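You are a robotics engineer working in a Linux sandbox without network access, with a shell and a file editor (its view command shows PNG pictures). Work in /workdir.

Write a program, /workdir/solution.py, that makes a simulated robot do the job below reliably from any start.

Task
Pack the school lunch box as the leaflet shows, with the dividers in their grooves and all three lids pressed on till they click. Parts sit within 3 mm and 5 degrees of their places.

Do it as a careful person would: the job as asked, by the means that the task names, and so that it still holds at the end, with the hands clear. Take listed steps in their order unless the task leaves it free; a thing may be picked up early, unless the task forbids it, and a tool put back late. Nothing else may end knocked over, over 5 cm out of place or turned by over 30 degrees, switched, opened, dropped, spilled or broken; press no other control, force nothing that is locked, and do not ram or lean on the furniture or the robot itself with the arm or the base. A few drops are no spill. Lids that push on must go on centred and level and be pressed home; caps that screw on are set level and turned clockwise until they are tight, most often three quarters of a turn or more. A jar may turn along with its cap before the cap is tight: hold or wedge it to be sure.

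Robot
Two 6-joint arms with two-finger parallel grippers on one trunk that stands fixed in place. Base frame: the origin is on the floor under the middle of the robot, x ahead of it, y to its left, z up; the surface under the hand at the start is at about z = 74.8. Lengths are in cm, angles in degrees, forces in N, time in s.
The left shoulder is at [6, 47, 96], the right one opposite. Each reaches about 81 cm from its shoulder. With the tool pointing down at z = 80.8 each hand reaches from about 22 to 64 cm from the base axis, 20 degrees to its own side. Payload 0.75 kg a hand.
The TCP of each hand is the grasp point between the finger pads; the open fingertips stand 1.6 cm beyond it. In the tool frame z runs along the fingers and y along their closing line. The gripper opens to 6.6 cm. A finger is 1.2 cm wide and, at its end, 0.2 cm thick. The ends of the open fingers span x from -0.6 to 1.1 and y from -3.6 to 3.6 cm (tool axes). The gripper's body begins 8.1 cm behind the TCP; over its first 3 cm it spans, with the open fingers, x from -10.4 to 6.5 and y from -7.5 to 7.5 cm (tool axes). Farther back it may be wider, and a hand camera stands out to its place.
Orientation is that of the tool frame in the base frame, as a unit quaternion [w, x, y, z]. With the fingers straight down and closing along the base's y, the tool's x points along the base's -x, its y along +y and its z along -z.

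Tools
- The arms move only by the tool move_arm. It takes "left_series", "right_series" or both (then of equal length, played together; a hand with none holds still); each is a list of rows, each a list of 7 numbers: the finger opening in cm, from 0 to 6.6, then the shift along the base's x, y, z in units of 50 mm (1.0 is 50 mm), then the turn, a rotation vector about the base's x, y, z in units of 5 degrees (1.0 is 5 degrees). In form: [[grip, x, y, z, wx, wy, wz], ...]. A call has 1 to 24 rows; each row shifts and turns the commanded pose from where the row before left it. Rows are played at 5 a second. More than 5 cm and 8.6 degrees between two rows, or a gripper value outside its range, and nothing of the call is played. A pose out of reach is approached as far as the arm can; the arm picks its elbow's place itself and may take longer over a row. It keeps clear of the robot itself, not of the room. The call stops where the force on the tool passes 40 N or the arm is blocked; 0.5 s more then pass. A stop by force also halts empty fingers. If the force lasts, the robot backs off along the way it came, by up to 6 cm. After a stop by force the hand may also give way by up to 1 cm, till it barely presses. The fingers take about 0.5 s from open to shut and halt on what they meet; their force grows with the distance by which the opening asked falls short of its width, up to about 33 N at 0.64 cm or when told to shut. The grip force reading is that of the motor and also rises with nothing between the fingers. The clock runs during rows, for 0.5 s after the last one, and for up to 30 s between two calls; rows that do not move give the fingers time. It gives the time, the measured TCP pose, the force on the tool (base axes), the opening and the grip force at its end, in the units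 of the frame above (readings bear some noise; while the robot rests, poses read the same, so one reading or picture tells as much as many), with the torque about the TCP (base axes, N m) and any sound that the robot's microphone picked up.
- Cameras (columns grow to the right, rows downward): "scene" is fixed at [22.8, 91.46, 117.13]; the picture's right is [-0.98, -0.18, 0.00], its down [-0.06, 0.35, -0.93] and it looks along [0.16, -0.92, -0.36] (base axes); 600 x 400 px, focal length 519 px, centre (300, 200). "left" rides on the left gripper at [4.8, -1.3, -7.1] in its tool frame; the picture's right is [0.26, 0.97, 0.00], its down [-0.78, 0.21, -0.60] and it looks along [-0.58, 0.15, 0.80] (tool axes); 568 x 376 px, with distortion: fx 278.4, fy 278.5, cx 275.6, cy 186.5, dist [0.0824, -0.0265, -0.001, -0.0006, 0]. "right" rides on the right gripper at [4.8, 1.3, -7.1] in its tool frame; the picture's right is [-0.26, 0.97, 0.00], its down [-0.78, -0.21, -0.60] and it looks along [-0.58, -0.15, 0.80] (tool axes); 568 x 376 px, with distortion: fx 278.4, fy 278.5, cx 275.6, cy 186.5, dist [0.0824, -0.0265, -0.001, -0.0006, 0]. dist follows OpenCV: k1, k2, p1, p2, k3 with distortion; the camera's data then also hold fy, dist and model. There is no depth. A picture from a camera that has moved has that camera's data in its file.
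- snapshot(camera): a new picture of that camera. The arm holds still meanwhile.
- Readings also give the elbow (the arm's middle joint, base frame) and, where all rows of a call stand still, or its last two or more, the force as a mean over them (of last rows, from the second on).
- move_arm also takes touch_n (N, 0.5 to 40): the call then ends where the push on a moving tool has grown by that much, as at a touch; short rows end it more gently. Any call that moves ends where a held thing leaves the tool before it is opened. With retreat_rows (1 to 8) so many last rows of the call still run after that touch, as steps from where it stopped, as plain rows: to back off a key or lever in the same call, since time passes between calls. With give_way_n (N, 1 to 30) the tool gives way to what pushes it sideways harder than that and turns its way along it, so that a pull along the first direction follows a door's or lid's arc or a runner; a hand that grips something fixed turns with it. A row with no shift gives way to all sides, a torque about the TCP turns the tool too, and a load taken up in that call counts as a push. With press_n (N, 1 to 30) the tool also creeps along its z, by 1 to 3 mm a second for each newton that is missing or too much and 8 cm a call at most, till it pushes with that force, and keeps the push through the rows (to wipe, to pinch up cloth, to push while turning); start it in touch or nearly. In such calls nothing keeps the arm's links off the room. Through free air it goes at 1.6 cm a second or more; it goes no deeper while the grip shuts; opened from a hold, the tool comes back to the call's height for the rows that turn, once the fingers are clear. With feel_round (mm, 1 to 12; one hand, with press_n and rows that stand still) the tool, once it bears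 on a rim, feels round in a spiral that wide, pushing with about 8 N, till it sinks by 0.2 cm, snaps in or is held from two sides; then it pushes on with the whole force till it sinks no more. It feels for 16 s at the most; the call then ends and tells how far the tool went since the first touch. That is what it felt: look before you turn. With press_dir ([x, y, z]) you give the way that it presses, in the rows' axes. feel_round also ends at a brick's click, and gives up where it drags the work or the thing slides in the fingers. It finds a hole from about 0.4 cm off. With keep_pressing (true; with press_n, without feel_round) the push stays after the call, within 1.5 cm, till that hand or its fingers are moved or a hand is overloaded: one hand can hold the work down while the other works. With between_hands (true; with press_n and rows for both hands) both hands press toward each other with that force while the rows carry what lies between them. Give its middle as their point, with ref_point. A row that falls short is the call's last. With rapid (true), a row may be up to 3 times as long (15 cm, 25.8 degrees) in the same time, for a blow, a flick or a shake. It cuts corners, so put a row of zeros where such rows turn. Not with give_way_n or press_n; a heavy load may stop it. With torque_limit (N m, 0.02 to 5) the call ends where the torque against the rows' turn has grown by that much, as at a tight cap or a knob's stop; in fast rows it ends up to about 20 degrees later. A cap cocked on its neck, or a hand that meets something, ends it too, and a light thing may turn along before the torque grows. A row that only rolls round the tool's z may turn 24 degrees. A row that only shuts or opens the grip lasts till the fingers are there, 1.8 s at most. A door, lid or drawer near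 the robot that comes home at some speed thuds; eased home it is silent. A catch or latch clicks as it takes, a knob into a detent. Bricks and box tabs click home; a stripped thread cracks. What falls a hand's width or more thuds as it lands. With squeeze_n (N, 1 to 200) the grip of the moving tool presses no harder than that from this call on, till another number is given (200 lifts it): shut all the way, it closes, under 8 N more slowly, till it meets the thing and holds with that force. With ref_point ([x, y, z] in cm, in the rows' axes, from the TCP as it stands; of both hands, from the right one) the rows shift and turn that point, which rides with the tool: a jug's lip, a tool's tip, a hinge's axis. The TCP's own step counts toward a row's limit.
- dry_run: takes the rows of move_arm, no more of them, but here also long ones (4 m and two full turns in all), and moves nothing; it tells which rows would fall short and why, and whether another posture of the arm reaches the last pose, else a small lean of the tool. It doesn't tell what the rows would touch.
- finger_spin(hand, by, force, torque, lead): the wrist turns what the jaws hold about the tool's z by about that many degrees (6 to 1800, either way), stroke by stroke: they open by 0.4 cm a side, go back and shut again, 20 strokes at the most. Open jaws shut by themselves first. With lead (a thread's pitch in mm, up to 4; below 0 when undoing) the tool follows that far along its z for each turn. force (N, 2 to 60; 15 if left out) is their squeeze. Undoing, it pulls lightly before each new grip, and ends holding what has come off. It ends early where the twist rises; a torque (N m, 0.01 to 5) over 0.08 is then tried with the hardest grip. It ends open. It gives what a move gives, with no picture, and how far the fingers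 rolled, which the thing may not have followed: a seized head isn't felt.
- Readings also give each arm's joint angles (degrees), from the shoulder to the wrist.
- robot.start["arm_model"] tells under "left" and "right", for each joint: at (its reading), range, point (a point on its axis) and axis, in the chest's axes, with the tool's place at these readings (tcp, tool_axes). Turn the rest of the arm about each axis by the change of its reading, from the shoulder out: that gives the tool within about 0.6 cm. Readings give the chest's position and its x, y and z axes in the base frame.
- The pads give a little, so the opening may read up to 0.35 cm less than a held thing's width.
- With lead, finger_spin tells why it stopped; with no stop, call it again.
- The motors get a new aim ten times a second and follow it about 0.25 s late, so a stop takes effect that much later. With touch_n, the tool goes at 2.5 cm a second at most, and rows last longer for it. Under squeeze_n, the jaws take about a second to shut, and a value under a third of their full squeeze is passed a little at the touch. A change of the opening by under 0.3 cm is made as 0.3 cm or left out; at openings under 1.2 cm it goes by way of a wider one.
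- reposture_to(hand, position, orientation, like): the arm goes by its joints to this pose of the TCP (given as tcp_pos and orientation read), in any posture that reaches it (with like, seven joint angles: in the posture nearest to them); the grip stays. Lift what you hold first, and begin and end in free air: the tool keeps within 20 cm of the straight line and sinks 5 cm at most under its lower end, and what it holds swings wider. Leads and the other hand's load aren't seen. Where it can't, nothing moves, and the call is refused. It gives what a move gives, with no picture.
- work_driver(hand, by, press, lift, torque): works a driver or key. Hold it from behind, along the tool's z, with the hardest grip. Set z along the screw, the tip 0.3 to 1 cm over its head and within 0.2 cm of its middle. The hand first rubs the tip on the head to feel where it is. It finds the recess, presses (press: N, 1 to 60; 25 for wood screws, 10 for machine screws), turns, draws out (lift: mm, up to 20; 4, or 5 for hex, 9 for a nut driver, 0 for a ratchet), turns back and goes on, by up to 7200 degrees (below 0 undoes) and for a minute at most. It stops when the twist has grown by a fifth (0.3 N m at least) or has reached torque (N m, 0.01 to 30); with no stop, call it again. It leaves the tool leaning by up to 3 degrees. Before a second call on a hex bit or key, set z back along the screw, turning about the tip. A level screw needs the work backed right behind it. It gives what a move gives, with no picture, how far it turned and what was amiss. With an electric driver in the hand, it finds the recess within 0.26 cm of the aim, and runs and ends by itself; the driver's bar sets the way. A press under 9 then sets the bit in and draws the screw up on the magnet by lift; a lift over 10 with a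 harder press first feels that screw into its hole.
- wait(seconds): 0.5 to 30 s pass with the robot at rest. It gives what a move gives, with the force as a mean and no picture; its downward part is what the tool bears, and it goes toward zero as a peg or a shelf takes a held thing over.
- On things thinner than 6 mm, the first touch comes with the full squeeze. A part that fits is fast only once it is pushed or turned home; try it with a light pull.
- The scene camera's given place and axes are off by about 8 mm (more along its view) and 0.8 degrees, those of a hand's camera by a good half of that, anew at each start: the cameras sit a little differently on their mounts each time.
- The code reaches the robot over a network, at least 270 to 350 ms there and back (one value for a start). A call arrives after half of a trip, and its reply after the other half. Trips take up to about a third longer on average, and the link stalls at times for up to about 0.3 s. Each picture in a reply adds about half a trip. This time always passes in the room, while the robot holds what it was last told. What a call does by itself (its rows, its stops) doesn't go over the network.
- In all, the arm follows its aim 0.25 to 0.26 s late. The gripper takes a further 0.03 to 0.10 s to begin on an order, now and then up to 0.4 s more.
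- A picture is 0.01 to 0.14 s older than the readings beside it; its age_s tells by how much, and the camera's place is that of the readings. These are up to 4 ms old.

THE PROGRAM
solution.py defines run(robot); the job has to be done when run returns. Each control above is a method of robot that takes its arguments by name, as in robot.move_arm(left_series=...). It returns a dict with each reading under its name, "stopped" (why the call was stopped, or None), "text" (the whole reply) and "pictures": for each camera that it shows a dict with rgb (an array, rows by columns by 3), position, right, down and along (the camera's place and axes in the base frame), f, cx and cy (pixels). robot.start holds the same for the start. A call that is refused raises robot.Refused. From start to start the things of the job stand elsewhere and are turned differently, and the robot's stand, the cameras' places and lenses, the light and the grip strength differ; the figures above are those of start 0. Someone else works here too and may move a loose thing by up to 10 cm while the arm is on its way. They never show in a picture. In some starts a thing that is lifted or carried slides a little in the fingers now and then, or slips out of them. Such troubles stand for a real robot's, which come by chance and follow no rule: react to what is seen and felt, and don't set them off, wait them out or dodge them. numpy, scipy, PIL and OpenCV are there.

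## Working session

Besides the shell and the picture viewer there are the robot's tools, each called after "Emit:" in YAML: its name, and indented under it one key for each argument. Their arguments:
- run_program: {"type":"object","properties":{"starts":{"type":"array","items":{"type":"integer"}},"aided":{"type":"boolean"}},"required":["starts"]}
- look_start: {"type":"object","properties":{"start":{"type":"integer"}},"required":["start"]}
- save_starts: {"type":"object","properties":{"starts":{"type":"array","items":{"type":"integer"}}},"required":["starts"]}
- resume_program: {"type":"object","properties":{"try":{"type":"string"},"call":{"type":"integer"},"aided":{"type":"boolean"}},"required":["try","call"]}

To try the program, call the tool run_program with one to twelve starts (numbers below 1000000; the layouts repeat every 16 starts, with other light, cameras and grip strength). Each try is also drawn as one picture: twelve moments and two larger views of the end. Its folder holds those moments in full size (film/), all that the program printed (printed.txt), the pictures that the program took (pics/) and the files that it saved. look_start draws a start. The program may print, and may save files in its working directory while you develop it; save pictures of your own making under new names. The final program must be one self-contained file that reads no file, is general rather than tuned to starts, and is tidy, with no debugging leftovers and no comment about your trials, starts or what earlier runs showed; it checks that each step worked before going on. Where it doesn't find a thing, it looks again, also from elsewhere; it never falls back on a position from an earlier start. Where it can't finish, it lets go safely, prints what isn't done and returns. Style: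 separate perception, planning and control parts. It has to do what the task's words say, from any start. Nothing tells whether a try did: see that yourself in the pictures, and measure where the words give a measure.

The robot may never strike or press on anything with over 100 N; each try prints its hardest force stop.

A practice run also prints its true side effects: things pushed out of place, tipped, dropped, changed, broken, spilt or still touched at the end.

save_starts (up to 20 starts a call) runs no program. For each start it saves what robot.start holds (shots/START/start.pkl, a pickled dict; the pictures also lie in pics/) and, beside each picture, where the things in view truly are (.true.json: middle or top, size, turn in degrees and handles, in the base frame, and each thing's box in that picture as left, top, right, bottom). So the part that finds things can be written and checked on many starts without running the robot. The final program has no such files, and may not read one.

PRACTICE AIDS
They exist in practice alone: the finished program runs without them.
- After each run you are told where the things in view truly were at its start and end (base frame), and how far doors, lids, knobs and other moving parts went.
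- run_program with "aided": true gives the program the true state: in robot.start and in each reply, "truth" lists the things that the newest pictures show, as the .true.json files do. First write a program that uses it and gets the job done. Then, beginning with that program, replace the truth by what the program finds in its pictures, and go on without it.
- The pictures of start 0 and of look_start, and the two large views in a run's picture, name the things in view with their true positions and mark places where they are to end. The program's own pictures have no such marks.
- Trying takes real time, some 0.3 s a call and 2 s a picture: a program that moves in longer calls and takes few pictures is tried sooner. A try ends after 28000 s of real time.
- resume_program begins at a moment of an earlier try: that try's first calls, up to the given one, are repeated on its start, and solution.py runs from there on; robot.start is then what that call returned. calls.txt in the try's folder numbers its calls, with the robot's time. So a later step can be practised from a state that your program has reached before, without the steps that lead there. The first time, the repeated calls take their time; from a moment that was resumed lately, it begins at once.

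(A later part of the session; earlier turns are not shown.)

```bash
cd /workdir && cat src/d_pictures.py src/e_things.py
```

```text
# =============================================================================
# Perception: fitting outlines to pictures
# =============================================================================
class Colour:
    """A soft test of hue, saturation and brightness: each rises, holds and falls over four values."""

    def __init__(self, hue, saturation, brightness):
        self.limits = [hue] + [tuple(limits) + (300, 301)[:4 - len(limits)] for limits in (saturation, brightness)]

    def __call__(self, hsv):
        middle = np.mean(self.limits[0])
        hue = wrap(hsv[..., 0] - middle) + middle
        hue, saturation, brightness = [np.interp(value, limits, [0, 1, 1, 0]) for value, limits
                                       in zip((hue, hsv[..., 1], hsv[..., 2]), self.limits)]
        return np.maximum(hue, np.interp(hsv[..., 1], [0.05, 0.12], [1, 0])) * saturation * brightness


class Picture:
    """A picture with its lens model."""

    def __init__(self, data):
        self.rgb = np.asarray(data["rgb"])[..., :3].astype(np.float32)
        self.size = np.array(self.rgb.shape[1::-1])
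        self.focal = np.array([data["f"], data.get("fy", data["f"])], float)
        self.centre = np.array([data["cx"], data["cy"]], float) - 0.5
        self.lens = np.array(data.get("dist", np.zeros(5)), float)
        u, _, vt = np.linalg.svd(np.stack([data["right"], data["down"], data["along"]], 1))
        self.given = pose(data["position"], u @ vt)
        smooth = cv2.GaussianBlur(self.rgb, (0, 0), 0.8)
        self.hsv, self.tones = cv2.cvtColor(smooth, cv2.COLOR_RGB2HSV), np.sqrt(smooth)
        self.masks = {}

    def pixels(self, points):
        """Where points in the camera's frame show."""
        flat = points[..., :2] / np.maximum(points[..., 2:], 0.05)
        x, y = flat[..., 0], flat[..., 1]
        k1, k2, p1, p2, _ = self.lens
        r2 = np.minimum(x * x + y * y, 2.5)
        gain = 1 + k1 * r2 + k2 * r2 * r2
        bent = np.stack([x * gain + 2 * p1 * x * y + p2 * (r2 + 2 * x * x),
                         y * gain + 2 * p2 * x * y + p1 * (r2 + 2 * y * y)], -1)
        return bent * self.focal + self.centre

    def rays(self, pixels):
        """Directions in the camera's frame, of unit depth."""
        flat = (np.asarray(pixels, float) - self.centre) / self.focal
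        depth = np.ones_like(flat[..., :1])
        for _ in range(4):
            flat = flat + (pixels - self.pixels(np.concatenate([flat, depth], -1))) / self.focal / 1.04
        return np.concatenate([flat, depth], -1)

    def inside(self, pixels, margin=3):
        return ((pixels > margin) & (pixels < self.size - 1 - margin)).all(-1)

    def mask(self, colour):
        if colour not in self.masks:
            self.masks[colour] = colour(self.hsv).astype(np.float32)
        return self.masks[colour]


def sample(image, pixels):
    """An image's values between its pixels."""
    spots = pixels.reshape(len(pixels), -1, 2).astype(np.float32)
    values = cv2.remap(image, spots[..., 0], spots[..., 1], cv2.INTER_LINEAR, borderMode=cv2.BORDER_REPLICATE)
    return values.reshape(pixels.shape[:-1] + image.shape[2:])


def hidden(rays, depths, screens):
    """Which rays meet a screen before that depth. A screen is (the camera's pose in its frame, solids)."""
    result = np.zeros(rays.shape[:-1], bool)
    for camera, solids in screens:
        directions = rays @ camera[:3, :3].T
        for solid in solids:
            result |= solid.entry(camera[:3, 3], directions) < depths
    return result


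def silhouette(picture, solids, seen, spacing=4.0):
    """Evenly spaced points on the solids' outlines, and the outlines' directions there."""
    points, tangents = [np.zeros((0, 3))], [np.zeros((0, 3))]
    for solid in solids:
        corners = apply(seen, solid.corners)
        flat = corners[:, :2] / np.maximum(corners[:, 2:], 0.5)
        order = cv2.convexHull(flat.astype(np.float32), returnPoints=False).ravel()
        a, b = order, np.roll(order, -1)
        ahead = (corners[a, 2] > 0.5) & (corners[b, 2] > 0.5)
        if not ahead.any():
            continue
        a, b = a[ahead], b[ahead]
        lengths = np.linalg.norm(flat[a] - flat[b], axis=1) * picture.focal[0]
        ends = np.cumsum(lengths)
        at = np.arange(spacing / 2, min(ends[-1], 2e4), spacing)
        edge = np.searchsorted(ends, at)
        share = 1 - (ends[edge] - at) / lengths[edge]
        a, b = a[edge], b[edge]
        share = share * corners[a, 2] / (share * corners[a, 2] + (1 - share) * corners[b, 2])
        tangents.append(solid.corners[b] - solid.corners[a])
        points.append(solid.corners[a] + share[:, None] * tangents[-1])
    return np.vstack(points), np.vstack(tangents)


def in_view(picture, points, tangents, solids, seen, screens, margin=3):
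    """Those outline points that nothing hides, with their pixels and outward normals."""
    ahead = apply(seen, points)
    pixels = picture.pixels(ahead)
    along = picture.pixels(apply(seen, points + 1e-3 * tangents)) - pixels
    normals = np.c_[along[:, 1], -along[:, 0]] / (np.linalg.norm(along, axis=1, keepdims=True) + 1e-12)
    keep = np.flatnonzero(picture.inside(pixels, margin))
    beyond = picture.rays(pixels[keep, None] + normals[keep, None] * np.array([[0.7], [3.0]]))
    keep = keep[~hidden(beyond, np.inf, [(inverse(seen), solids)]).any(1)]
    around = picture.rays(pixels[keep, None] + 4 * np.array([[1, 0], [-1, 0], [0, 1], [0, -1]]))
    keep = keep[~hidden(around, ahead[keep, 2:] - 0.15, screens).any(1)]
    return points[keep], pixels[keep], normals[keep]


def find_edges(picture, colour, pixels, normals, reach):
    """How far along each normal the colour ends, to a fraction of a pixel; nan where it doesn't."""
    offsets = np.arange(-reach - 3, reach + 3.01)
    line = pixels[:, None] + normals[:, None] * offsets[:, None]
    like, tones = sample(picture.mask(colour), line), sample(picture.tones, line)
    inner, outer = np.maximum(like[:, :-6], like[:, 1:-5]), np.minimum(like[:, 6:], like[:, 5:-1])
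    step = np.linalg.norm(tones[:, 1:-5] + tones[:, 2:-4] - tones[:, 5:-1] - tones[:, 4:-2], axis=-1) / 2
    score = step / (step + 1.2) * np.sqrt(inner) * (1 - 0.65 * outer)
    best = np.argmax(score * (1 - 0.35 * np.abs(offsets[3:-3]) / reach), 1)
    edge = offsets[3:-3][best]
    across = np.arange(-3, 3.01, 0.5)
    beside = np.c_[-normals[:, 1], normals[:, 0]][:, None, None] * np.array([[-1.2], [0], [1.2]])
    for _ in range(2):
        line = pixels[:, None] + normals[:, None] * (edge[:, None] + across)[..., None]
        shades = sample(picture.rgb, line[:, :, None] + beside).mean(2)
        near, far = shades[:, 1:4].mean(1, keepdims=True), shades[:, -4:-1].mean(1, keepdims=True)
        cover = ((shades - far) * (near - far)).sum(-1) / (((near - far) ** 2).sum(-1) + 1e-6)
        edge = edge + np.clip(np.clip(cover, 0, 1)[:, 2:-2].sum(1) / 2 - 2.25, -1, 1)
    return np.where(score[np.arange(len(best)), best] > 0.25, edge, np.nan)


def edge_slopes(picture, seen, points, normals):
    """How far outline points move along their normals for a step of the pose."""
    pixels = picture.pixels(apply(seen, points))
    moved = [picture.pixels(apply(seen @ nudge(1e-3 * step), points)) for step in np.eye(6)]
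    return np.stack([((other - pixels) * normals).sum(1) * 1e3 for other in moved], 1)


class Fit:
    """The pose, in the camera's frame, at which outlines best lie on the edges of their colours.

    outlines(pose) lists a colour, points, pixels and normals for each part in view."""

    def __init__(self, picture, outlines, guess, spread):
        self.pose, self.expected, self.matched = guess, 0, 0
        self.information, self.pull = np.zeros((6, 6)), np.zeros(6)
        parts = outlines(guess)
        if sum(len(part[1]) for part in parts) < 8:
            return
        slopes = np.vstack([edge_slopes(picture, guess, points, normals) for _, points, _, normals in parts])
        widest = 2.5 * np.sqrt(np.percentile(((slopes @ spread) * slopes).sum(1), 80))
        prior = np.linalg.inv(spread)
        for reach in [r for r in (36, 26, 18, 12, 8) if r < 1.4 * widest] + [6, 4, 3, 3]:
            self.refine(picture, parts, reach, prior, step_of(inverse(guess) @ self.pose))
            parts = outlines(self.pose)

    def refine(self, picture, parts, reach, prior, so_far):
        self.expected, self.matched = sum(len(part[1]) for part in parts), 0
        if self.expected < 8:
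            return
        edges = np.concatenate([find_edges(picture, colour, pixels, normals, reach)
                                for colour, _, pixels, normals in parts])
        slopes = np.vstack([edge_slopes(picture, self.pose, points, normals) for _, points, _, normals in parts])
        slopes, edges = slopes[np.isfinite(edges)], edges[np.isfinite(edges)]
        step, scale = np.zeros(6), max(reach / 4, 0.75)
        for tolerance in np.array([3, 3, 1, 1, 1, 1]) * scale:
            weights = 0.3 / scale ** 2 / (1 + ((edges - slopes @ step) / tolerance) ** 2) ** 2
            self.information = slopes.T @ (slopes * weights[:, None])
            step = np.linalg.solve(self.information + prior, slopes.T @ (weights * edges) - prior @ so_far)
        misses = edges - slopes @ step
        self.pose, self.pull = self.pose @ nudge(step), slopes.T @ (weights * misses)
        self.matched = int((np.abs(misses) < 1.5).sum())

    @property
    def share(self):
        return self.matched / max(self.expected, 1)

    def measurement(self, guess):
        """Rows and values of unit noise that measure the step from a guess to the true pose."""
        values, vectors = np.linalg.eigh(self.information)
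        roots, vectors = np.sqrt(values[values > 1e-4]), vectors[:, values > 1e-4]
        rows = (vectors * roots).T
        return rows, rows @ step_of(inverse(guess) @ self.pose) + vectors.T @ self.pull / roots


# =============================================================================
# Perception: what the things and the grippers look like
# =============================================================================
TABLE = 74.8
BOX_FLOOR = 0.33
MAT_HEIGHT = 1.2

TEAL = Colour((150, 165, 198, 207), (0.12, 0.28), (8, 20))
PALE_TEAL = Colour((150, 165, 205, 215), (0.08, 0.18), (8, 20))
BLUE = Colour((194, 203, 228, 240), (0.15, 0.35), (20, 40))
PURPLE = Colour((232, 248, 292, 310), (0.1, 0.3), (8, 20))
YELLOW = Colour((34, 43, 64, 72), (0.15, 0.35), (25, 50))
GREEN = Colour((56, 64, 105, 130), (0.15, 0.35), (15, 30))
ORANGE = Colour((12, 20, 50, 58), (0.35, 0.65), (40, 110))
CREAM = Colour((15, 28, 66, 80), (-1, 0, 0.35, 0.6), (70, 150))
BROWN = Colour((-50, -35, 18, 28), (0.12, 0.3), (0, 5, 130, 230))
WOOD = Colour((8, 16, 38, 46), (0.25, 0.4), (15, 30))
GREY = Colour((-200, -190, 190, 200), (-1, 0, 0.2, 0.38), (10, 25))
BLACK = Colour((-200, -190, 190, 200), (-1, 0, 1, 2), (-1, 0, 70, 130))


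class Kind:
    """A kind of thing. Its frame stands on the middle of its foot; fingers close along its y.

    It looks the same after a turn by its period, and a round thing has the period 0."""

    def __init__(self, name, period, looks, body=None):
        self.name, self.period, self.looks = name, period, looks
        self.body = body or [solid for _, solids in looks for solid in solids]
        self.wire = np.vstack([solid.wire() for solid in self.body])
        self.height = self.wire[:, 2].max()
        self.radius = np.linalg.norm(self.wire[:, :2], axis=1).max()
        self.foot = self.wire[self.wire[:, 2] < 0.3]


def oval(radius, half_height, centre, lowest):
    """The profile of an ellipsoid, from a latitude up."""
    angles = np.linspace(lowest, 88, int((90 - lowest) / 12) + 2) * DEG
    return list(zip(radius * np.cos(angles), centre + half_height * np.sin(angles)))


def pot(name, colour):
    cup = lathe((2.15, 0), (2.3, 0.15), (2.53, 4.0))
    collar = lathe((2.67, 3.95), (2.77, 4.1), (2.56, 4.9), (2.46, 5.0))
    return Kind(name, 0, [(colour, [cup, collar])])


def pot_lid(name, colour):
    return Kind(name, 0, [(colour, [lathe((2.83, 0), (2.85, 1.09), (2.74, 1.2))])])


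BOX = Kind("lunch box", 180, [(TEAL, [Solid(oblong(7.8, 10.8, 4.6, 0.6), oblong(7.8, 10.8, 0.3, 0.6),
                                            oblong(7.6, 10.6, 0, 0.6)), slab(8.2, 11.2, 3.45, 3.75, 0.1)])],
           [block((s * 7.5, s * 7.8), (-10.8, 10.8), (0, 4.6)) for s in (1, -1)]
           + [block((-7.8, 7.8), (s * 10.5, s * 10.8), (0, 4.6)) for s in (1, -1)]
           + [block((s * 7.8, s * 8.2), (-11.2, 11.2), (3.45, 3.75)) for s in (1, -1)]
           + [block((-8.2, 8.2), (s * 10.8, s * 11.2), (3.45, 3.75)) for s in (1, -1)])
MAT = Kind("mat", 180, [(GREY, [slab(13.5, 14.5, 0, MAT_HEIGHT, 1.0, 0.1)])])
LONG_DIVIDER = Kind("long divider", 360, [(GREEN, [slab(7.45, 0.15, 0, 4.1), block((-0.5, 0.5), (0, 0.65), (0, 3.9))])])
SHORT_DIVIDER = Kind("short divider", 180, [(ORANGE, [slab(3.3, 0.15, 0, 4.1)])])
FREEZER_BLOCK = Kind("freezer block", 180, [(BLUE, [slab(6.8, 2.7, 0, 1.55, 0.5, 0.25)])])
SANDWICH = Kind("sandwich", 180, [(CREAM, [slab(3.1, 2.6, 0, 2.7, 0.3, 0.1)])])
PURPLE_POT, YELLOW_POT = pot("purple pot", PURPLE), pot("yellow pot", YELLOW)
PURPLE_LID, YELLOW_LID = pot_lid("purple pot lid", PURPLE), pot_lid("yellow pot lid", YELLOW)
MUFFIN = Kind("muffin", 0, [(BROWN, [lathe((1.85, 0), (2.55, 2.8)), lathe((2.4, 2.55), *oval(2.7, 1.7, 2.95, 0))])])
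SATSUMA = Kind("satsuma", 0, [(ORANGE, [lathe(*oval(2.7, 2.25, 1.9, -57.5))])])
BOX_LID = Kind("box lid", 180, [(GREEN, [slab(4.0, 0.75, 3.0, 5.0, 0.3, 0.15)]),
                                (PALE_TEAL, [slab(11.15, 8.15, 0, 3.0, 0.15)])])

FINGERTIP = np.array([0.45, 0.0, 1.6])


@functools.lru_cache(maxsize=None)
def finger_solids(millimetres):
    blade = [(0.96, 0, 1.6), (-0.07, 0, 1.6), (0.96, 0.07, 1.6), (-0.07, 0.07, 1.6),
             (-2.39, 0.59, -5.5), (2.45, 0.5, -5.5), (2.1, 2.35, -3.9), (-1.9, 2.35, -3.9)]
    root = list(itertools.product((-2, 3.05), (0.1, 2.9), (-5.15, -7.5))) + [(2.1, 2.9, -4.3), (2.1, 0.1, -4.3)]
    return [Solid((np.array(part) + Y * millimetres / 20) * [1, sign, 1]) for part in (blade, root) for sign in (1, -1)]


def fingers(opening):
    return finger_solids(int(round(opening * 10)))


PALM = [block((-3.2, 3), (-7.6, 7.6), (-10.2, -8.1)), block((3, 6.5), (-2.8, 2.8), (-9.5, -7.1)),
        block((-11.5, -3), (-3.5, 3.5), (-14, -9.9)), block((-3.5, 3), (-3, 3), (-22, -10))]


def finger_edges(opening):
    """Points on those edges of the fingers that the hand's own camera sees sharply, and their directions."""
    corners = np.array([(0.96, 0, 1.6), (-0.07, 0, 1.6), (-1.57, 0.38, -3), (0.96, 0.07, 1.6), (1.91, 1.96, -3)])
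    points, tangents = [], []
    for sign in (1, -1):
        placed = (corners + Y * opening / 2) * [1, sign, 1]
        for a, b, shares in [(0, 1, np.linspace(0.25, 0.75, 8)), (1, 2, np.linspace(0.05, 0.8, 24)),
                             (4, 3, np.linspace(0.45, 0.95, 20))]:
            points += [placed[a] + share * (placed[b] - placed[a]) for share in shares]
            tangents += [sign * (placed[a] - placed[b])] * len(shares)
    return np.array(points), np.array(tangents)
```

```bash
cd /workdir && cat src/f_scene.py
```

```text
# =============================================================================
# Perception: finding things and keeping track of them
# =============================================================================
class Thing(Frame):
    """One of the things; sightings counts the pictures that showed it where it is believed to be."""

    def __init__(self, belief, kind):
        super().__init__(belief, None, np.eye(4), np.zeros(6))
        self.kind, self.sightings, self.packed = kind, 0, False

    @property
    def place(self):
        return self.pose[:3, 3]

    @property
    def middle(self):
        return apply(self.pose, Z * self.kind.height / 2)


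class View:
    """A picture, and the frame of the camera that took it."""

    def __init__(self, scene, picture, camera):
        self.scene, self.picture, self.camera = scene, picture, camera

    def screens(self, without=None):
        """The grippers and things that may hide something."""
        bodies = [(hand.tool.pose, fingers(hand.opening) + (PALM if hand.camera is not self.camera else []))
                  for hand in self.scene.hands.values()]
        bodies += [(thing.pose, thing.kind.body) for thing in self.scene.known()
                   if thing is not without and thing.kind is not MAT]
        return [(inverse(at) @ self.camera.pose, solids) for at, solids in bodies]

    def outlines(self, kind, screens):
        """The function that gives a kind's visible outlines for a pose in the camera's frame."""
        def parts(seen):
            found = [(colour, *in_view(self.picture, *silhouette(self.picture, solids, seen), solids, seen, screens))
                     for colour, solids in kind.looks]
            return [part for part in found if len(part[1])]
        return parts

    def fit(self, kind, guess, spread, screens):
        """Fit a kind near a pose in the room, and note how much of its outline was in view."""
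        fit = Fit(self.picture, self.outlines(kind, screens), inverse(self.camera.pose) @ guess, spread)
        whole = sum(len(silhouette(self.picture, solids, fit.pose)[0]) for _, solids in kind.looks[-1:])
        fit.visible = fit.expected / max(whole / len(kind.looks[-1][1]) ** 0.8, 1)
        return fit

    def support(self, kind, yaw, places, bare):
        """How well the picture bears out a kind's outline, at each of some places close together."""
        picture, to_camera = self.picture, inverse(self.camera.pose)
        seen = to_camera @ flat_pose(*places.mean(0), yaw)
        shifts = (places - places.mean(0)) @ to_camera[:3, :3].T
        score = np.zeros(len(places))
        for colour, solids in kind.looks:
            spacing = solids[0].radius * picture.focal[0] / max(seen[2, 3], 5) / 8
            points, tangents = silhouette(picture, solids, seen, spacing)
            points, _, normals = in_view(picture, points, tangents, solids, seen, [], margin=-150)
            if len(points) < 8:
                continue
            pixels = picture.pixels(apply(seen, points) + shifts[:, None])
            clear = picture.inside(pixels) * sample(bare, pixels)
            for reach in (2.5, max(grid_step(kind) * picture.focal[0] / seen[2, 3], 4)):
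                inner, outer = pixels - reach * normals, pixels + reach * normals
                step = np.linalg.norm(sample(picture.tones, inner) - sample(picture.tones, outer), axis=-1)
                like = sample(picture.mask(colour), inner) * (1 - 0.65 * sample(picture.mask(colour), outer))
                score += (clear * like * step / (step + 1.5)).mean(1) / 2 / len(kind.looks)
        return score

    def guesses(self, kind, around, radius, yaws):
        """The few flat poses within a radius at which a kind most likely stands."""
        picture, scene, step = self.picture, self.scene, grid_step(kind)
        offsets = np.array(list(itertools.product(np.arange(-radius, radius, step), repeat=2)))
        spots = around[:2] + offsets[np.linalg.norm(offsets, axis=1) < radius]
        places = np.c_[spots, scene.ground(kind, spots)]
        colour, solids = kind.looks[0]
        ahead = apply(inverse(self.camera.pose), places + Z * solids[0].middle[2])
        pixels = picture.pixels(ahead)
        likely = picture.inside(pixels) & (ahead[:, 2] > 3) & (places[:, 0] < scene.far_edge())
        likely &= sample(cv2.blur(picture.mask(colour), (15, 15)), pixels[None])[0] > 0.1
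        places = places[likely]
        grid = np.stack(np.meshgrid(*[np.arange(0, size, 4) for size in picture.size]), -1)
        bare = ~hidden(picture.rays(grid), np.inf, self.screens()[:2])
        bare = cv2.resize(bare.astype(np.float32), tuple(picture.size.tolist()))
        cells = np.unique(places[:, :2] // (10 * step), axis=0, return_inverse=True)[1].ravel()
        scored = [np.zeros((0, 5))]
        for cell, yaw in itertools.product(np.unique(cells), yaws):
            group = places[cells == cell]
            scored.append(np.c_[group, np.full(len(group), yaw), self.support(kind, yaw, group, bare)])
        scored, best = np.vstack(scored), []
        while len(scored) and len(best) < 5 and scored[:, 4].max() > 0.12:
            best.append(scored[np.argmax(scored[:, 4])])
            apart = np.linalg.norm(scored[:, :2] - best[-1][:2], axis=1) > 3.5 * step
            scored = scored[apart | (np.abs(wrap(scored[:, 3] - best[-1][3], 180)) > 50)]
        return [flat_pose(*row[:4]) for row in best]


def grid_step(kind):
    return max(0.6, kind.radius / 12)


class Scene:
    """Everything that is known about the hands and the things."""
    FLAT = np.array([0.6, 0.6, 0.04, 0.2, 0.2, 5.0])
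    LEANING = np.array([0.6, 0.6, 0.3, 4.0, 4.0, 6.0])
    IN_GRIP = np.array([0.3, 0.08, 0.3, 1.0, 5.0, 1.0])

    def __init__(self, kinds):
        self.belief = Belief()
        self.hands = {side: Hand(self.belief, side) for side in SIDES}
        self.box = Thing(self.belief, BOX)
        self.mats = [Thing(self.belief, MAT) for _ in range(2)]
        self.parts = [Thing(self.belief, kind) for kind in kinds]
        self.things = [self.box] + self.mats + self.parts
        self.table_edges = []

    def known(self):
        return [thing for thing in self.things if thing.sightings]

    def holder(self, thing):
        return next((hand for hand in self.hands.values() if hand.held is thing), None)

    def far_edge(self):
        """The x at which the work ends; what stands behind it is none of the job's."""
        corners = [apply(mat.pose, MAT.foot)[:, 0].max() for mat in self.mats if mat.sightings]
        return max(corners) + 3 if corners else 85.0

    def near_edge(self):
        """The x from which on there surely is table."""
        corners = [apply(thing.pose, thing.kind.foot)[:, 0].min() for thing in self.mats + [self.box] if thing.sightings]
        return min(corners + ([np.median(self.table_edges)] if self.table_edges else []))

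    def ground(self, kind, spots):
        """The height at which a thing would stand at each spot."""
        heights = np.full(len(spots), TABLE)
        if kind not in (BOX, MAT):
            for base, half, height in [(mat, (13.5, 14.5), MAT_HEIGHT) for mat in self.mats] + [
                    (self.box, (7.5, 10.5), BOX_FLOOR)]:
                inside = np.abs(apply(inverse(base.pose), np.c_[spots, heights])[:, :2]) < half
                heights[inside.all(1) & bool(base.sightings)] = TABLE + height
        return heights

    def rests(self, kind, near):
        """The ways a thing may rest near a pose, flat or leaning on a mat's edge: (pose, sigmas)."""
        spot, yaw = near[:2, 3], yaw_of(near)
        heights = set(self.ground(kind, spot + 0.7 * np.array([[0, 0], [1, 0], [-1, 0], [0, 1], [0, -1]])))
        ways = [(flat_pose(*spot, height, yaw), self.FLAT) for height in heights]
        for mat in [mat for mat in self.mats if mat.sightings and kind not in (BOX, MAT)]:
            local = apply(inverse(mat.pose), near[:3, 3])[:2]
            beyond = np.abs(local) - (13.5, 14.5)
            outward = mat.pose[:3, np.argmax(beyond)] * np.sign(local[np.argmax(beyond)])
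            extent = (kind.foot @ about_z(yaw).T @ outward).max()
            if -0.8 < beyond.max() < extent + 0.8:
                angle = np.arctan2(MAT_HEIGHT, max(beyond.max(), 0.3) + extent)
                rotation = turn(np.cross(Z, outward) * angle / DEG) @ about_z(yaw)
                ways.append((pose((*spot, TABLE + extent * np.sin(angle)), rotation), self.LEANING))
        return ways

    def absorb(self, view, frame, fit, floor, slack=None):
        """Take in a fit. Where it is too surprising, the frame has moved within its slack."""
        rows, values = fit.measurement(inverse(view.camera.pose) @ frame.pose)
        noise = np.eye(len(values)) + rows @ np.diag(np.square(floor)) @ rows.T
        rows = rows @ self.belief.relative(frame, view.camera)
        if slack is not None and self.belief.surprise(rows, values, noise) > 20:
            self.belief.doubt(frame, slack)
        self.belief.update(rows, values, noise)

    @staticmethod
    def floor(kind):
        """How far a fit may be off, whatever the number of its points."""
        if kind is MAT:
            return [0.3, 0.3, 0.3, 0.7, 0.7, 0.7]
        return [0.03, 0.03, 0.05] + [1.2 / kind.radius] * 3 if kind.period else [0.04, 0.04, 0.08, 1.0, 1.0, 1.0]

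    def track(self, view, thing):
        """Whether the picture shows a thing about where it is believed to be; None if it can't tell."""
        screens, kind = view.screens(thing), thing.kind
        slack = self.IN_GRIP if self.holder(thing) else self.FLAT
        spread = self.belief.spread(thing, view.camera) + np.diag([0.06, 0.06, 0.06, 0.3, 0.3, 0.3]) ** 2
        fit = view.fit(kind, thing.pose, spread, screens)
        if fit.expected < 20 or fit.visible < 0.2:
            return None
        if fit.share < 0.8:
            wider = view.fit(kind, thing.pose, spread + np.diag(slack) ** 2, screens)
            fit = wider if wider.matched > 1.2 * fit.matched + 4 else fit
        if fit.share < (0.45 if kind is MAT else 0.55):
            return False if fit.visible > 0.45 and fit.share < 0.45 else None
        self.absorb(view, thing, fit, self.floor(kind), slack)
        thing.sightings += 1
        return True

    def blur(self, view, at):
        """How unsure the camera's own pose makes a pose in the room."""
        rows = view.camera.sensitivity(at)
        return rows @ self.belief.covariance @ rows.T + np.diag([0.1, 0.1, 0.1, 0.3, 0.3, 0.3]) ** 2

    def weigh(self, view, kind, near, screens, visible):
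        """Convincing fits of the ways to rest near a pose: (merit, kind, fit, resting pose, its sigmas)."""
        found = []
        for rest, sigmas in self.rests(kind, near):
            for turned in [rest] + [rest @ flat_pose(0, 0, 0, 180)] * (kind.period == 360):
                blur = self.blur(view, turned)
                fit = view.fit(kind, turned, blur + np.diag(sigmas) ** 2, screens)
                step = step_of(inverse(turned) @ view.camera.pose @ fit.pose)
                strain = step @ np.linalg.solve(blur + np.diag(sigmas * [3, 3, 1, 1, 1, 3]) ** 2, step)
                merit = fit.share - 0.01 * strain - 0.02 * (sigmas is self.LEANING)
                if fit.visible > visible and fit.expected > 20 and merit > (0.5 if kind is MAT else 0.68):
                    found.append((merit + 0.1 * min(fit.visible, 1), kind, fit, turned, sigmas))
        return found

    def candidates(self, view, kind, around, radius):
        if kind in (BOX, MAT):
            yaws = np.arange(-40, 41, 8) if kind is BOX else np.arange(-12, 13, 6)
        else:
            yaws = np.arange(0, 180, 60 / kind.radius) if kind.period else [0]
        screens, found = view.screens(), []
        wide = np.diag(self.FLAT * [1, 1, 4, 10, 10, 1] * grid_step(kind) / 0.6) ** 2
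        for guess in view.guesses(kind, around, radius, yaws):
            rough = view.fit(kind, guess, self.blur(view, guess) + wide, screens)
            if rough.share > 0.35:
                found += self.weigh(view, kind, view.camera.pose @ rough.pose, screens, 0.5)
        return found

    def adopt(self, view, thing, candidate):
        _, kind, fit, rest, sigmas = candidate
        self.belief.reset(thing, None, rest, sigmas * [3, 3, 1, 1, 1, 3 * bool(kind.period)])
        self.absorb(view, thing, fit, self.floor(kind))

    def search(self, view, things, around, radius):
        """Look for things that have no known place; the best fits that don't overlap win."""
        found = [candidate for kind in dict.fromkeys(thing.kind for thing in things)
                 for candidate in self.candidates(view, kind, around, radius)]
        for candidate in sorted(found, key=lambda entry: -entry[0]):
            thing = next((thing for thing in things if thing.kind is candidate[1] and not thing.sightings), None)
            if thing and not self.taken(thing.kind, candidate[3]):
                self.adopt(view, thing, candidate)
                thing.sightings = 1

    def reconsider(self, view, thing):
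        """From close by, decide anew which way round a thing is and whether it leans."""
        if thing.kind.period == 360 or len(self.rests(thing.kind, thing.pose)) > 1:
            found = self.weigh(view, thing.kind, thing.pose, view.screens(thing), 0.3)
            if found:
                self.adopt(view, thing, max(found, key=lambda entry: entry[0]))

    def follow(self, view, thing):
        """Track a thing, and look round it if it has been moved; None if the picture can't tell."""
        seen = self.track(view, thing)
        if seen is False and not self.holder(thing) and not thing.parent and thing.kind is not MAT:
            sightings, thing.sightings = thing.sightings, 0
            self.search(view, [thing], thing.place, 13)
            seen = bool(thing.sightings)
            thing.sightings = thing.sightings or sightings
        return seen

    def taken(self, kind, at):
        """Whether a known thing already fills the room that a thing at this pose would need."""
        for other in self.known():
            if (kind is MAT) != (other.kind is MAT):
                continue
            points = apply(inverse(other.pose) @ at, kind.wire * 0.8 + Z * 0.1 * kind.height)
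            middles = np.linalg.norm(apply(at, Z * kind.height / 2) - other.middle)
            if middles < 1.5 or any((solid.distance(points) < 0).any() for solid in other.kind.body):
                return True
        return False

    def note_table_edge(self, view):
        """Where the wood ends in front of the box, if the picture shows it."""
        xs = np.arange(-35, -9, 0.25) + self.box.place[0]
        ys = np.arange(-14, 15, 1.0) + self.box.place[1]
        ahead = apply(inverse(view.camera.pose), np.stack(np.meshgrid(xs, ys, TABLE), -1)[:, :, 0])
        pixels = view.picture.pixels(ahead)
        clear = view.picture.inside(pixels) & ~hidden(ahead / ahead[..., 2:], ahead[..., 2], view.screens())
        counts = clear.sum(0)
        wood = (sample(view.picture.mask(WOOD), pixels) * clear).sum(0) / np.maximum(counts, 1)
        for at in range(len(xs) - 8, 8, -1):
            if counts[at - 8:at + 8].min() > 8 and wood[at:at + 8].min() > 0.6 > 2 * wood[at - 8:at - 2].max():
                self.table_edges.append(xs[at])
                break

    def locate_fingers(self, hand, pictures):
        """Fit the open fingers: they alone stay dark in pictures from different places."""
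        picture = Picture({**pictures[0], "rgb": np.sort([data["rgb"] for data in pictures], 0)[-2]})
        points, tangents = finger_edges(hand.opening)
        spread = self.belief.spread(hand.tool, hand.camera) + np.diag([0.15, 0.15, 0.15, 0.1, 0.1, 0.1]) ** 2
        fit = Fit(picture, lambda seen: [(BLACK, *in_view(picture, points, tangents, [], seen, []))],
                  inverse(hand.camera.local), spread)
        if fit.share > 0.6:
            self.absorb(View(self, picture, hand.camera), hand.tool, fit, [0.01, 0.01, 0.02, 0.03, 0.03, 0.03])
        return fit.share > 0.6
```

```bash
cd /workdir && cat src/g_planning.py src/h_control.py
```

```text
# =============================================================================
# Planning: grips, free room and viewpoints
# =============================================================================
REACH = 58.5  # from shoulder to wrist
RISE = 8.0  # the arm has to reach this high over any grip, too


class Grip:
    """How a kind is taken: its width, the grip's height on it, and how far the fingertips reach past that."""

    def __init__(self, width, height, depth, opening=OPEN, spots=((0, 0, 0),), squeeze=200):
        self.width, self.height, self.depth, self.opening = width, height, depth, opening
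        self.spots, self.squeeze = spots, squeeze
        self.release = min(width + 0.5, OPEN) if width > 2 else width + 1.3


GRIPS = {
    BOX: Grip(0.7, 4.0, 0.6, 3.0, [(7.8, y, 90) for y in (0, 1.8, -1.8, 5.4, -5.4, 8.8, -8.8)]
              + [(x, 10.8, 0) for x in (2, -2, 5.5, -5.5)]),
    LONG_DIVIDER: Grip(0.3, 3.1, 0.6, 2.4, [(x, 0, yaw) for x in (2.2, -2.2, 3.7, -3.7) for yaw in (0, 180)]),
    SHORT_DIVIDER: Grip(0.3, 3.1, 0.6, 2.4),
    FREEZER_BLOCK: Grip(5.4, 1.1, 0.45),
    SANDWICH: Grip(5.2, 2.0, 0.7, squeeze=4),
    MUFFIN: Grip(5.4, 3.0, 0.7, squeeze=4),
    SATSUMA: Grip(5.4, 1.95, 0.6, squeeze=6),
    BOX_LID: Grip(1.5, 4.0, 0.5, 4.0),
    **dict.fromkeys((PURPLE_POT, YELLOW_POT), Grip(5.5, 4.1, 0.6)),
    **dict.fromkeys((PURPLE_LID, YELLOW_LID), Grip(5.7, 0.85, 0.45))}


class Goal:
    """Where a thing is to go: a pose on another thing, or in the room."""

    def __init__(self, base, local):
        self.base, self.local = base, local

    @property
    def pose(self):
        return self.base.pose @ self.local if self.base else self.local


class Grasp:
    """A way to move a thing: the tool's pose on it, after turning the thing's frame by one of its symmetries."""

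    def __init__(self, cost, side, hold, first_turn, last_turn):
        self.cost, self.side, self.hold = cost, side, hold
        self.first_turn, self.last_turn = first_turn, last_turn

    def tool_on(self, thing):
        return thing.pose @ self.first_turn @ self.hold


def lean_cost(lean):
    return (lean / (25 if lean > 0 else 18)) ** 2


def reach_cost(reach):
    return np.where(reach < REACH, (np.maximum(reach - 50, 0) / 4) ** 2, np.inf)


def posture_cost(side, tool, rise=RISE):
    joints = joints_for(side, tool)
    if not within_range(joints, 12):
        return np.inf
    reach = max(stretch(side, tool), stretch(side, shifted(tool, Z * rise)))
    return float(reach_cost(reach)) + 0.5 * (joints[5] / 120) ** 2


@functools.lru_cache(maxsize=None)
def holds(kind):
    """The tool's poses on a kind, their costs, and the turns that leave the kind as it was."""
    grip, poses, costs = GRIPS[kind], [], []
    for (x, y, yaw), lean in itertools.product(grip.spots, range(-25, 46, 5)):
        rotation = leaning(yaw, lean)
        poses.append(pose((x, y, grip.height) - rotation @ (FINGERTIP - Z * grip.depth), rotation))
        costs.append(lean_cost(lean) + 0.05 * (y if yaw == 90 else x) ** 2)
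    turns = [flat_pose(0, 0, 0, yaw) for yaw in range(0, 360, kind.period or 15)]
    return np.array(poses), np.array(costs), np.array(turns)


def reach_costs(kind, side, poses):
    """A quick estimate that leaves out obstacles: the cost of each hold on a thing at each pose."""
    tools, _, turns = holds(kind)
    wrists = np.einsum("tij,hj->thi", turns, [np.r_[wrist_of(tool), 1] for tool in tools])
    arms = np.einsum("pij,thj->pthi", np.reshape(poses, (-1, 4, 4))[:, :3], wrists) - SHOULDERS[side]
    return reach_cost(np.linalg.norm(arms + Z * RISE, axis=-1).min(1) + 0.3)


def gripper(opening):
    return fingers(opening) + PALM


class Obstacles:
    """The table, the things on it, and whatever stands behind them."""

    def __init__(self, scene, without=()):
        things = [thing for thing in scene.known() if thing not in without and not scene.holder(thing)]
        self.points = np.vstack([apply(thing.pose, thing.kind.wire) for thing in things] + [np.zeros((0, 3))])
        self.solids = [(inverse(thing.pose), solid) for thing in things for solid in thing.kind.body]
        self.far_edge = scene.far_edge()

    def clearance(self, tool, opening, enough=1.0):
        """The least room round the gripper, up to what is enough."""
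        solids = gripper(opening)
        corners = apply(tool, np.vstack([solid.corners for solid in solids]))
        heights = corners[:, 2] - TABLE
        room = min(enough, heights.min(), (self.far_edge + 2 + heights / 2 - corners[:, 0]).min())
        points = apply(inverse(tool), self.points)
        points = points[(np.abs(points[:, :2]) < (13, 9)).all(1) & (points[:, 2] < 3)]
        pairs = [(solid, points) for solid in solids]
        pairs += [(solid, apply(to_thing, corners[heights < 10])) for to_thing, solid in self.solids]
        for solid, points in pairs:
            near = points[((points - solid.middle) ** 2).sum(1) < (solid.radius + enough) ** 2]
            if len(near):
                room = min(room, solid.distance(near).min())
        return room

    def drop(self, tool, opening):
        """How far above a pose the fingers have to let go to stay clear."""
        height = 0.0
        while height < 3:
            room = self.clearance(shifted(tool, Z * height), opening, 0.2)
            if room > 0.04:
                return height
            height += max(0.1, -room)
        return np.inf


def cheapest(costs, extra, limit):
    """The least sum of a listed cost and a further one that is slow to reckon, and its index."""
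    best = (limit, None)
    for index in np.argsort(costs):
        if costs[index] >= best[0]:
            break
        best = min(best, (costs[index] + extra(index), index), key=lambda entry: entry[0])
    return best if best[1] is not None else (np.inf, None)


def room_cost(room):
    return ((0.8 - min(room, 0.8)) / 0.3) ** 2 if room > 0.05 else np.inf


def plan_grasp(scene, thing, start, goal, sides=SIDES, without=()):
    """The cheapest grasp that takes a thing from one pose to another, or None."""
    grip, (tools, costs, turns) = GRIPS[thing.kind], holds(thing.kind)
    obstacles = Obstacles(scene, [thing, *without])
    best = Grasp(np.inf, None, None, None, None)
    for side in sides:
        bounds = costs + reach_costs(thing.kind, side, [start, goal]).sum(0)
        for index in np.argsort(bounds):
            if bounds[index] >= best.cost:
                break
            firsts, lasts = start @ turns @ tools[index], goal @ turns @ tools[index]
            first, first_turn = cheapest([posture_cost(side, tool) for tool in firsts], lambda k: room_cost(
                obstacles.clearance(firsts[k], grip.opening) + 0.4 * (grip.height < 1.5)), best.cost - costs[index])
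            last, last_turn = cheapest([posture_cost(side, tool) for tool in lasts], lambda k: 3 * obstacles.drop(
                lasts[k], grip.release), best.cost - costs[index] - first)
            if costs[index] + first + last < best.cost:
                best = Grasp(costs[index] + first + last, side, tools[index], turns[first_turn], turns[last_turn])
    return best if best.side else None


def plan_drag(scene, goal):
    """The cheapest pinch on a wall by which to drag the box to a goal, or None."""
    tools, costs, turns = holds(BOX)
    obstacles, start = Obstacles(scene, [scene.box]), scene.box.pose
    grasps = [Grasp(cost + posture_cost(side, start @ turned @ tool) + posture_cost(side, goal @ turned @ tool),
                    side, tool, turned, turned) for side in SIDES for tool, cost in zip(tools, costs) for turned in turns]
    _, index = cheapest([grasp.cost for grasp in grasps], lambda k: room_cost(min(obstacles.clearance(
        at @ grasps[k].first_turn @ grasps[k].hold, GRIPS[BOX].opening) for at in (start, goal))), np.inf)
    return None if index is None else grasps[index]


def plan_touch(scene, point, without):
    """The side and pose in which shut fingers best press down on a point, or None."""
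    obstacles, options = Obstacles(scene, without), []
    for side, yaw, lean in itertools.product(SIDES, range(0, 360, 15), range(0, 41, 5)):
        rotation = leaning(yaw, lean)
        options.append((side, pose(point - rotation @ (FINGERTIP + 0.5 * X * min(lean / 5, 1)), rotation), lean))
    _, index = cheapest([posture_cost(side, tool) + lean_cost(lean) for side, tool, lean in options],
                        lambda k: room_cost(obstacles.clearance(options[k][1], 0) + 0.5), np.inf)
    return None if index is None else options[index][:2]


class FloorPlan:
    """A map of how far each spot is from the edges of the table and of the mats, and from other things."""
    CELL, CORNER, SHAPE = 0.25, np.array([0.0, -90.0]), (400, 720)

    def __init__(self, scene, footprints=()):
        free = np.zeros(self.SHAPE, np.uint8)
        bases = np.vstack([apply(thing.pose, thing.kind.foot) for thing in scene.mats + [scene.box] if thing.sightings])
        low, high = self.cells([(scene.near_edge() - 0.5, bases[:, 1].min()), (scene.far_edge(), bases[:, 1].max())])
        free[low[0]:high[0], low[1]:high[1]] = 1
        for mat in [mat for mat in scene.mats if mat.sightings]:
            cv2.polylines(free, [self.hull(apply(mat.pose, MAT.foot))], True, 0)
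        for points in footprints:
            cv2.fillConvexPoly(free, self.hull(points), 0)
        self.room = cv2.distanceTransform(free, cv2.DIST_L2, 5) * self.CELL

    def cells(self, points):
        cells = np.round((np.asarray(points)[..., :2] - self.CORNER) / self.CELL).astype(np.int32)
        return np.clip(cells, 0, np.array(self.SHAPE, np.int32) - 1)

    def hull(self, points):
        return cv2.convexHull(np.ascontiguousarray(self.cells(points)[:, ::-1]))

    def margins(self, kind, poses):
        """The least room round a kind at each of some poses."""
        rim = kind.wire[np.unique(np.round(kind.wire[:, :2] / 0.7), axis=0, return_index=True)[1]]
        cells = self.cells(np.einsum("pij,nj->pni", poses[:, :2, :3], rim) + poses[:, None, :2, 3])
        return self.room[cells[..., 0], cells[..., 1]].min(1)


def footprint(kind, *poses, margin=0.0):
    """Points whose hull covers a thing on its way over some poses."""
    points = np.vstack([apply(at, kind.wire) for at in poses])
    points = cv2.convexHull(points[:, :2].astype(np.float32))[:, 0]
    return (points[:, None] + ring(margin, 0, 8)[:, :2]).reshape(-1, 2)


def overlap(first, second):
    hulls = [cv2.convexHull(points.astype(np.float32)) for points in (first, second)]
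    return cv2.intersectConvexConvex(*hulls)[0] > 0


def free_spots(scene, kind, footprints):
    """Flat poses that leave a thing and the fingers round it room."""
    xs, ys = np.arange(scene.near_edge() + 3, scene.far_edge() - 3, 1.5), np.arange(-60, 60, 1.5)
    spots = np.array(list(itertools.product(xs, ys)))
    places = np.c_[spots, scene.ground(kind, spots)]
    turns = [flat_pose(0, 0, 0, yaw) for yaw in (range(-90, 90, 30) if kind.period else [0])]
    poses = np.array([shifted(turned, place) for place in places for turned in turns])
    return poses[FloorPlan(scene, footprints).margins(kind, poses) > 0.9]


def skeleton(side, tool):
    """Points along an arm from its elbow to its fingers."""
    _, points, _ = chain(side, joints_for(side, tool))
    return np.vstack([np.linspace(points[2], points[3], 8), np.linspace(points[3], tool[:3, 3] - 8 * tool[:3, 2], 4)])


def arms_apart(side, tool, other_side, other):
    """Whether two arms keep well clear of each other."""
    bones = np.linalg.norm(skeleton(side, tool)[:, None] - skeleton(other_side, other), axis=-1).min()
    if bones < 13 or bones > 32:
        return bones > 32
    solids = gripper(OPEN)
    corners = np.vstack([solid.corners for solid in solids])
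    return all(solid.distance(apply(inverse(a) @ b, corners)).min() > 4
               for a, b in ((tool, other), (other, tool)) for solid in solids)


def viewpoint(hand, target, distance, swing, lean, row=130):
    """The tool's pose from which its camera shows a target in a row of the picture, between the fingers."""
    toward = target - SHOULDERS[hand.side]
    rotation = leaning(np.arctan2(toward[1], toward[0]) / DEG + swing * (1 if hand.side == "left" else -1), lean)
    ray = np.array([0, (row - 186) / 278, 1])
    return pose(target - rotation @ apply(hand.camera.local, ray / np.linalg.norm(ray) * distance), rotation)


def plan_post(scene, hand, worker, targets):
    """The pose from which an idle hand best watches the other one work at some points, or None."""
    target, best = targets.mean(0), (np.inf, None)
    busy = [shifted(worker.tool.pose, Z * rise) for rise in (-5, 0, RISE)]
    obstacles = Obstacles(scene)
    for distance, swing, lean in itertools.product(range(24, 41, 4), range(-75, 76, 25), (0, 12, 24, 36)):
        tool = viewpoint(hand, target, distance, swing, lean)
        cost = distance / 6 + posture_cost(hand.side, tool, 0) / 2 + ((lean - 24) / 20) ** 2
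        if cost >= best[0] or tool[2, 3] < TABLE + 12 or obstacles.clearance(tool, OPEN, 2) < 2:
            continue
        camera = tool @ hand.camera.local
        ahead = apply(inverse(camera), targets)
        cost += 6 * hidden(ahead / ahead[:, 2:], ahead[:, 2] - 0.3,
                           [(inverse(busy[1]) @ camera, gripper(worker.opening))]).mean()
        if cost < best[0] and all(arms_apart(hand.side, tool, worker.side, other) for other in busy):
            best = (cost, tool)
    return best[1]


# =============================================================================
# Control: moving the arms
# =============================================================================
class Joints:
    """Sag and friction of an arm's soft joints, learnt from where the arm comes to rest."""
    STIFFNESS = np.array([2.0, 4.4, 3.9, 0.6, 1.2, 0.25])  # N m a degree
    FRICTION = np.array([0.19, 1.2, 0.55, 0.25, 0.35, 0.33])  # degrees by which a joint trails
    STILL = np.array([0.05, 0.08, 0.12, 0.12, 0.12, 0.2])  # a smaller turn isn't asked for

    def __init__(self):
        self.terms = np.c_[[0, 0.35, 0.25, 0, 0, 0], self.FRICTION]
        self.spread = np.array([np.diag([0.5 * f, 0.15 * f]) ** 2 for f in self.FRICTION])

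    def aim(self, angles, senses):
        """The command under which joints that turn in those senses arrive at those angles."""
        sag = self.terms[:, 0] + [0, 1.6 * np.sin((angles[1] + UPPER_ARM_BEND) * DEG), 0, 0, 0, 0]
        return angles - sag + self.terms[:, 1] * senses

    def learn(self, misses, senses, travel):
        for j, friction in enumerate(self.FRICTION):
            self.spread[j, 0, 0] += (0.03 + 0.2 * friction * min(travel / 40, 1)) ** 2
            if senses[j]:
                row = np.array([1, -senses[j]])
                gain = self.spread[j] @ row / (row @ self.spread[j] @ row + 0.1 ** 2)
                self.terms[j] += gain * np.clip(misses[j], -friction, friction)
                self.spread[j] -= np.outer(gain, row @ self.spread[j])


def paced(costs):
    """Where along a path each row ends, if a row may cost one: gentle at both ends."""
    total = max(costs.sum(), 1e-6)
    count = int(total) + 3
    rows = np.arange(count)
    speeds = np.minimum(np.minimum((rows + 1) / 2, 0.15 * 2.0 ** (count - 1 - rows)), 1)
    while speeds.sum() < total:
        speeds = np.insert(speeds, len(speeds) // 2, 1)
    marks = np.cumsum(speeds) / speeds.sum() * total
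    return np.interp(marks, np.r_[0, np.cumsum(costs)], np.arange(len(costs) + 1))


class Arm:
    """Moves one hand along true poses."""

    def __init__(self, robot, hand):
        self.robot, self.hand, self.side = robot, hand, hand.side
        self.joints = Joints()
        self.grip, self.adrift, self.clicks = OPEN, False, 0
        self.read(robot.start)
        self.command = tool_at(self.side, self.joints.aim(hand.flange.readings, 0))

    @property
    def pose(self):
        return self.hand.tool.pose

    def read(self, reply):
        """The joint angles come rounded; the tool's place refines them."""
        self.reply = reply
        self.clicks += "click" in reply["text"]
        mirror = -1 if self.side == "left" else 1
        angles = np.array(reply[self.side + "_joint angles"])[[0, 1, 3, 4, 5, 6]] * [mirror, 1, 1, mirror, 1, mirror]
        place = tool_at(self.side, angles)[:3, 3]
        self.hand.read(angles + np.linalg.pinv(lever_arms(self.side, angles, place), 0.1)
                       @ (reply[self.side + "_tcp_pos"] - place))
        self.hand.opening = reply[self.side + "_gripper_width"]

    def play(self, commands, **options):
        """Send commanded poses as rows; tells why they were stopped, if so."""
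        rows = []
        for command in commands:
            shift = command[:3, 3] - self.command[:3, 3]
            rotation = turn_vector(command[:3, :3] @ self.command[:3, :3].T)
            count = int(max(np.linalg.norm(shift) / 4.8, np.linalg.norm(rotation) / 8.4)) + 1
            rows += [[float(self.grip), *map(float, np.r_[shift, rotation] / 5 / count)]] * count
            self.command = command
        for part in np.array_split(np.array(rows), (len(rows) + 23) // 24):
            self.read(self.robot.move_arm(**{self.side + "_series": part.tolist()}, **options))
            if self.reply["stopped"]:
                self.command, self.adrift = tool_at(self.side, self.hand.flange.readings), True
                return self.reply["stopped"]
        return None

    def follow(self, path, pace=3.5, free=True, **options):
        """Go along close true poses by so many cm a row, making up for sag and friction."""
        start = self.hand.flange.readings
        joints = np.array([self.hand.readings_for(tool) for tool in path])
        steps = np.array([gap(a, b) for a, b in zip(path, path[1:])])
        costs = np.max([steps[:, 0] / pace, steps[:, 1] / (2.2 * pace),
                        np.abs(np.diff(joints, axis=0)).max(1) / (3 * pace)], axis=0)
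        anchor, senses, commands = start.copy(), np.zeros(6), []
        for at in paced(costs):
            angles = np.array([np.interp(at, np.arange(len(path)), joint) for joint in joints.T])
            moving = np.abs(angles - anchor) > Joints.STILL
            senses[moving], anchor[moving] = np.sign(angles - anchor)[moving], angles[moving]
            commands.append(tool_at(self.side, self.joints.aim(angles, senses)))
        commands += [commands[-1]] * 2 + [tool_at(self.side, self.joints.aim(angles, 0))]
        stopped = self.play(commands, **options)
        if free and not stopped:
            self.joints.learn(self.hand.flange.readings - angles, senses, np.linalg.norm(angles - start))
        return stopped

    def go(self, target, pace=1.0, **options):
        return self.follow(line(self.pose, target), pace, **options)

    def push(self, force):
        """Press straight down with about that force, and let up again."""
        angles = self.hand.flange.readings
        torques = -lever_arms(self.side, angles, tool_at(self.side, angles)[:3, 3])[2] / DEG / 100
        resting = self.joints.aim(angles, 0)
        loaded = self.joints.aim(angles, np.clip(torques * 20, -1, 1)) + force * torques / Joints.STIFFNESS
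        shares = [0.25, 0.5, 0.7, 0.85, 1, 1, 1, 1]
        stopped = self.play([tool_at(self.side, resting + share * (loaded - resting)) for share in shares])
        self.play([tool_at(self.side, self.joints.aim(self.hand.flange.readings, 0))] * 2)
        return stopped

    def anchor(self, command):
        """Put the commanded pose at a known place again, as is needed after a stop."""
        vector = turn_vector(command[:3, :3]) * DEG
        angle = np.linalg.norm(vector)
        self.read(self.robot.reposture_to(
            hand=self.side, position=command[:3, 3].tolist(), like=self.reply[self.side + "_joint angles"],
            orientation=np.r_[np.cos(angle / 2), np.sin(angle / 2) * vector / angle].tolist()))
        self.command, self.adrift = command, bool(self.reply["stopped"])

    def set_grip(self, opening, rows=3, **options):
        self.grip = opening
        return self.play([self.command] * rows, **options)
```

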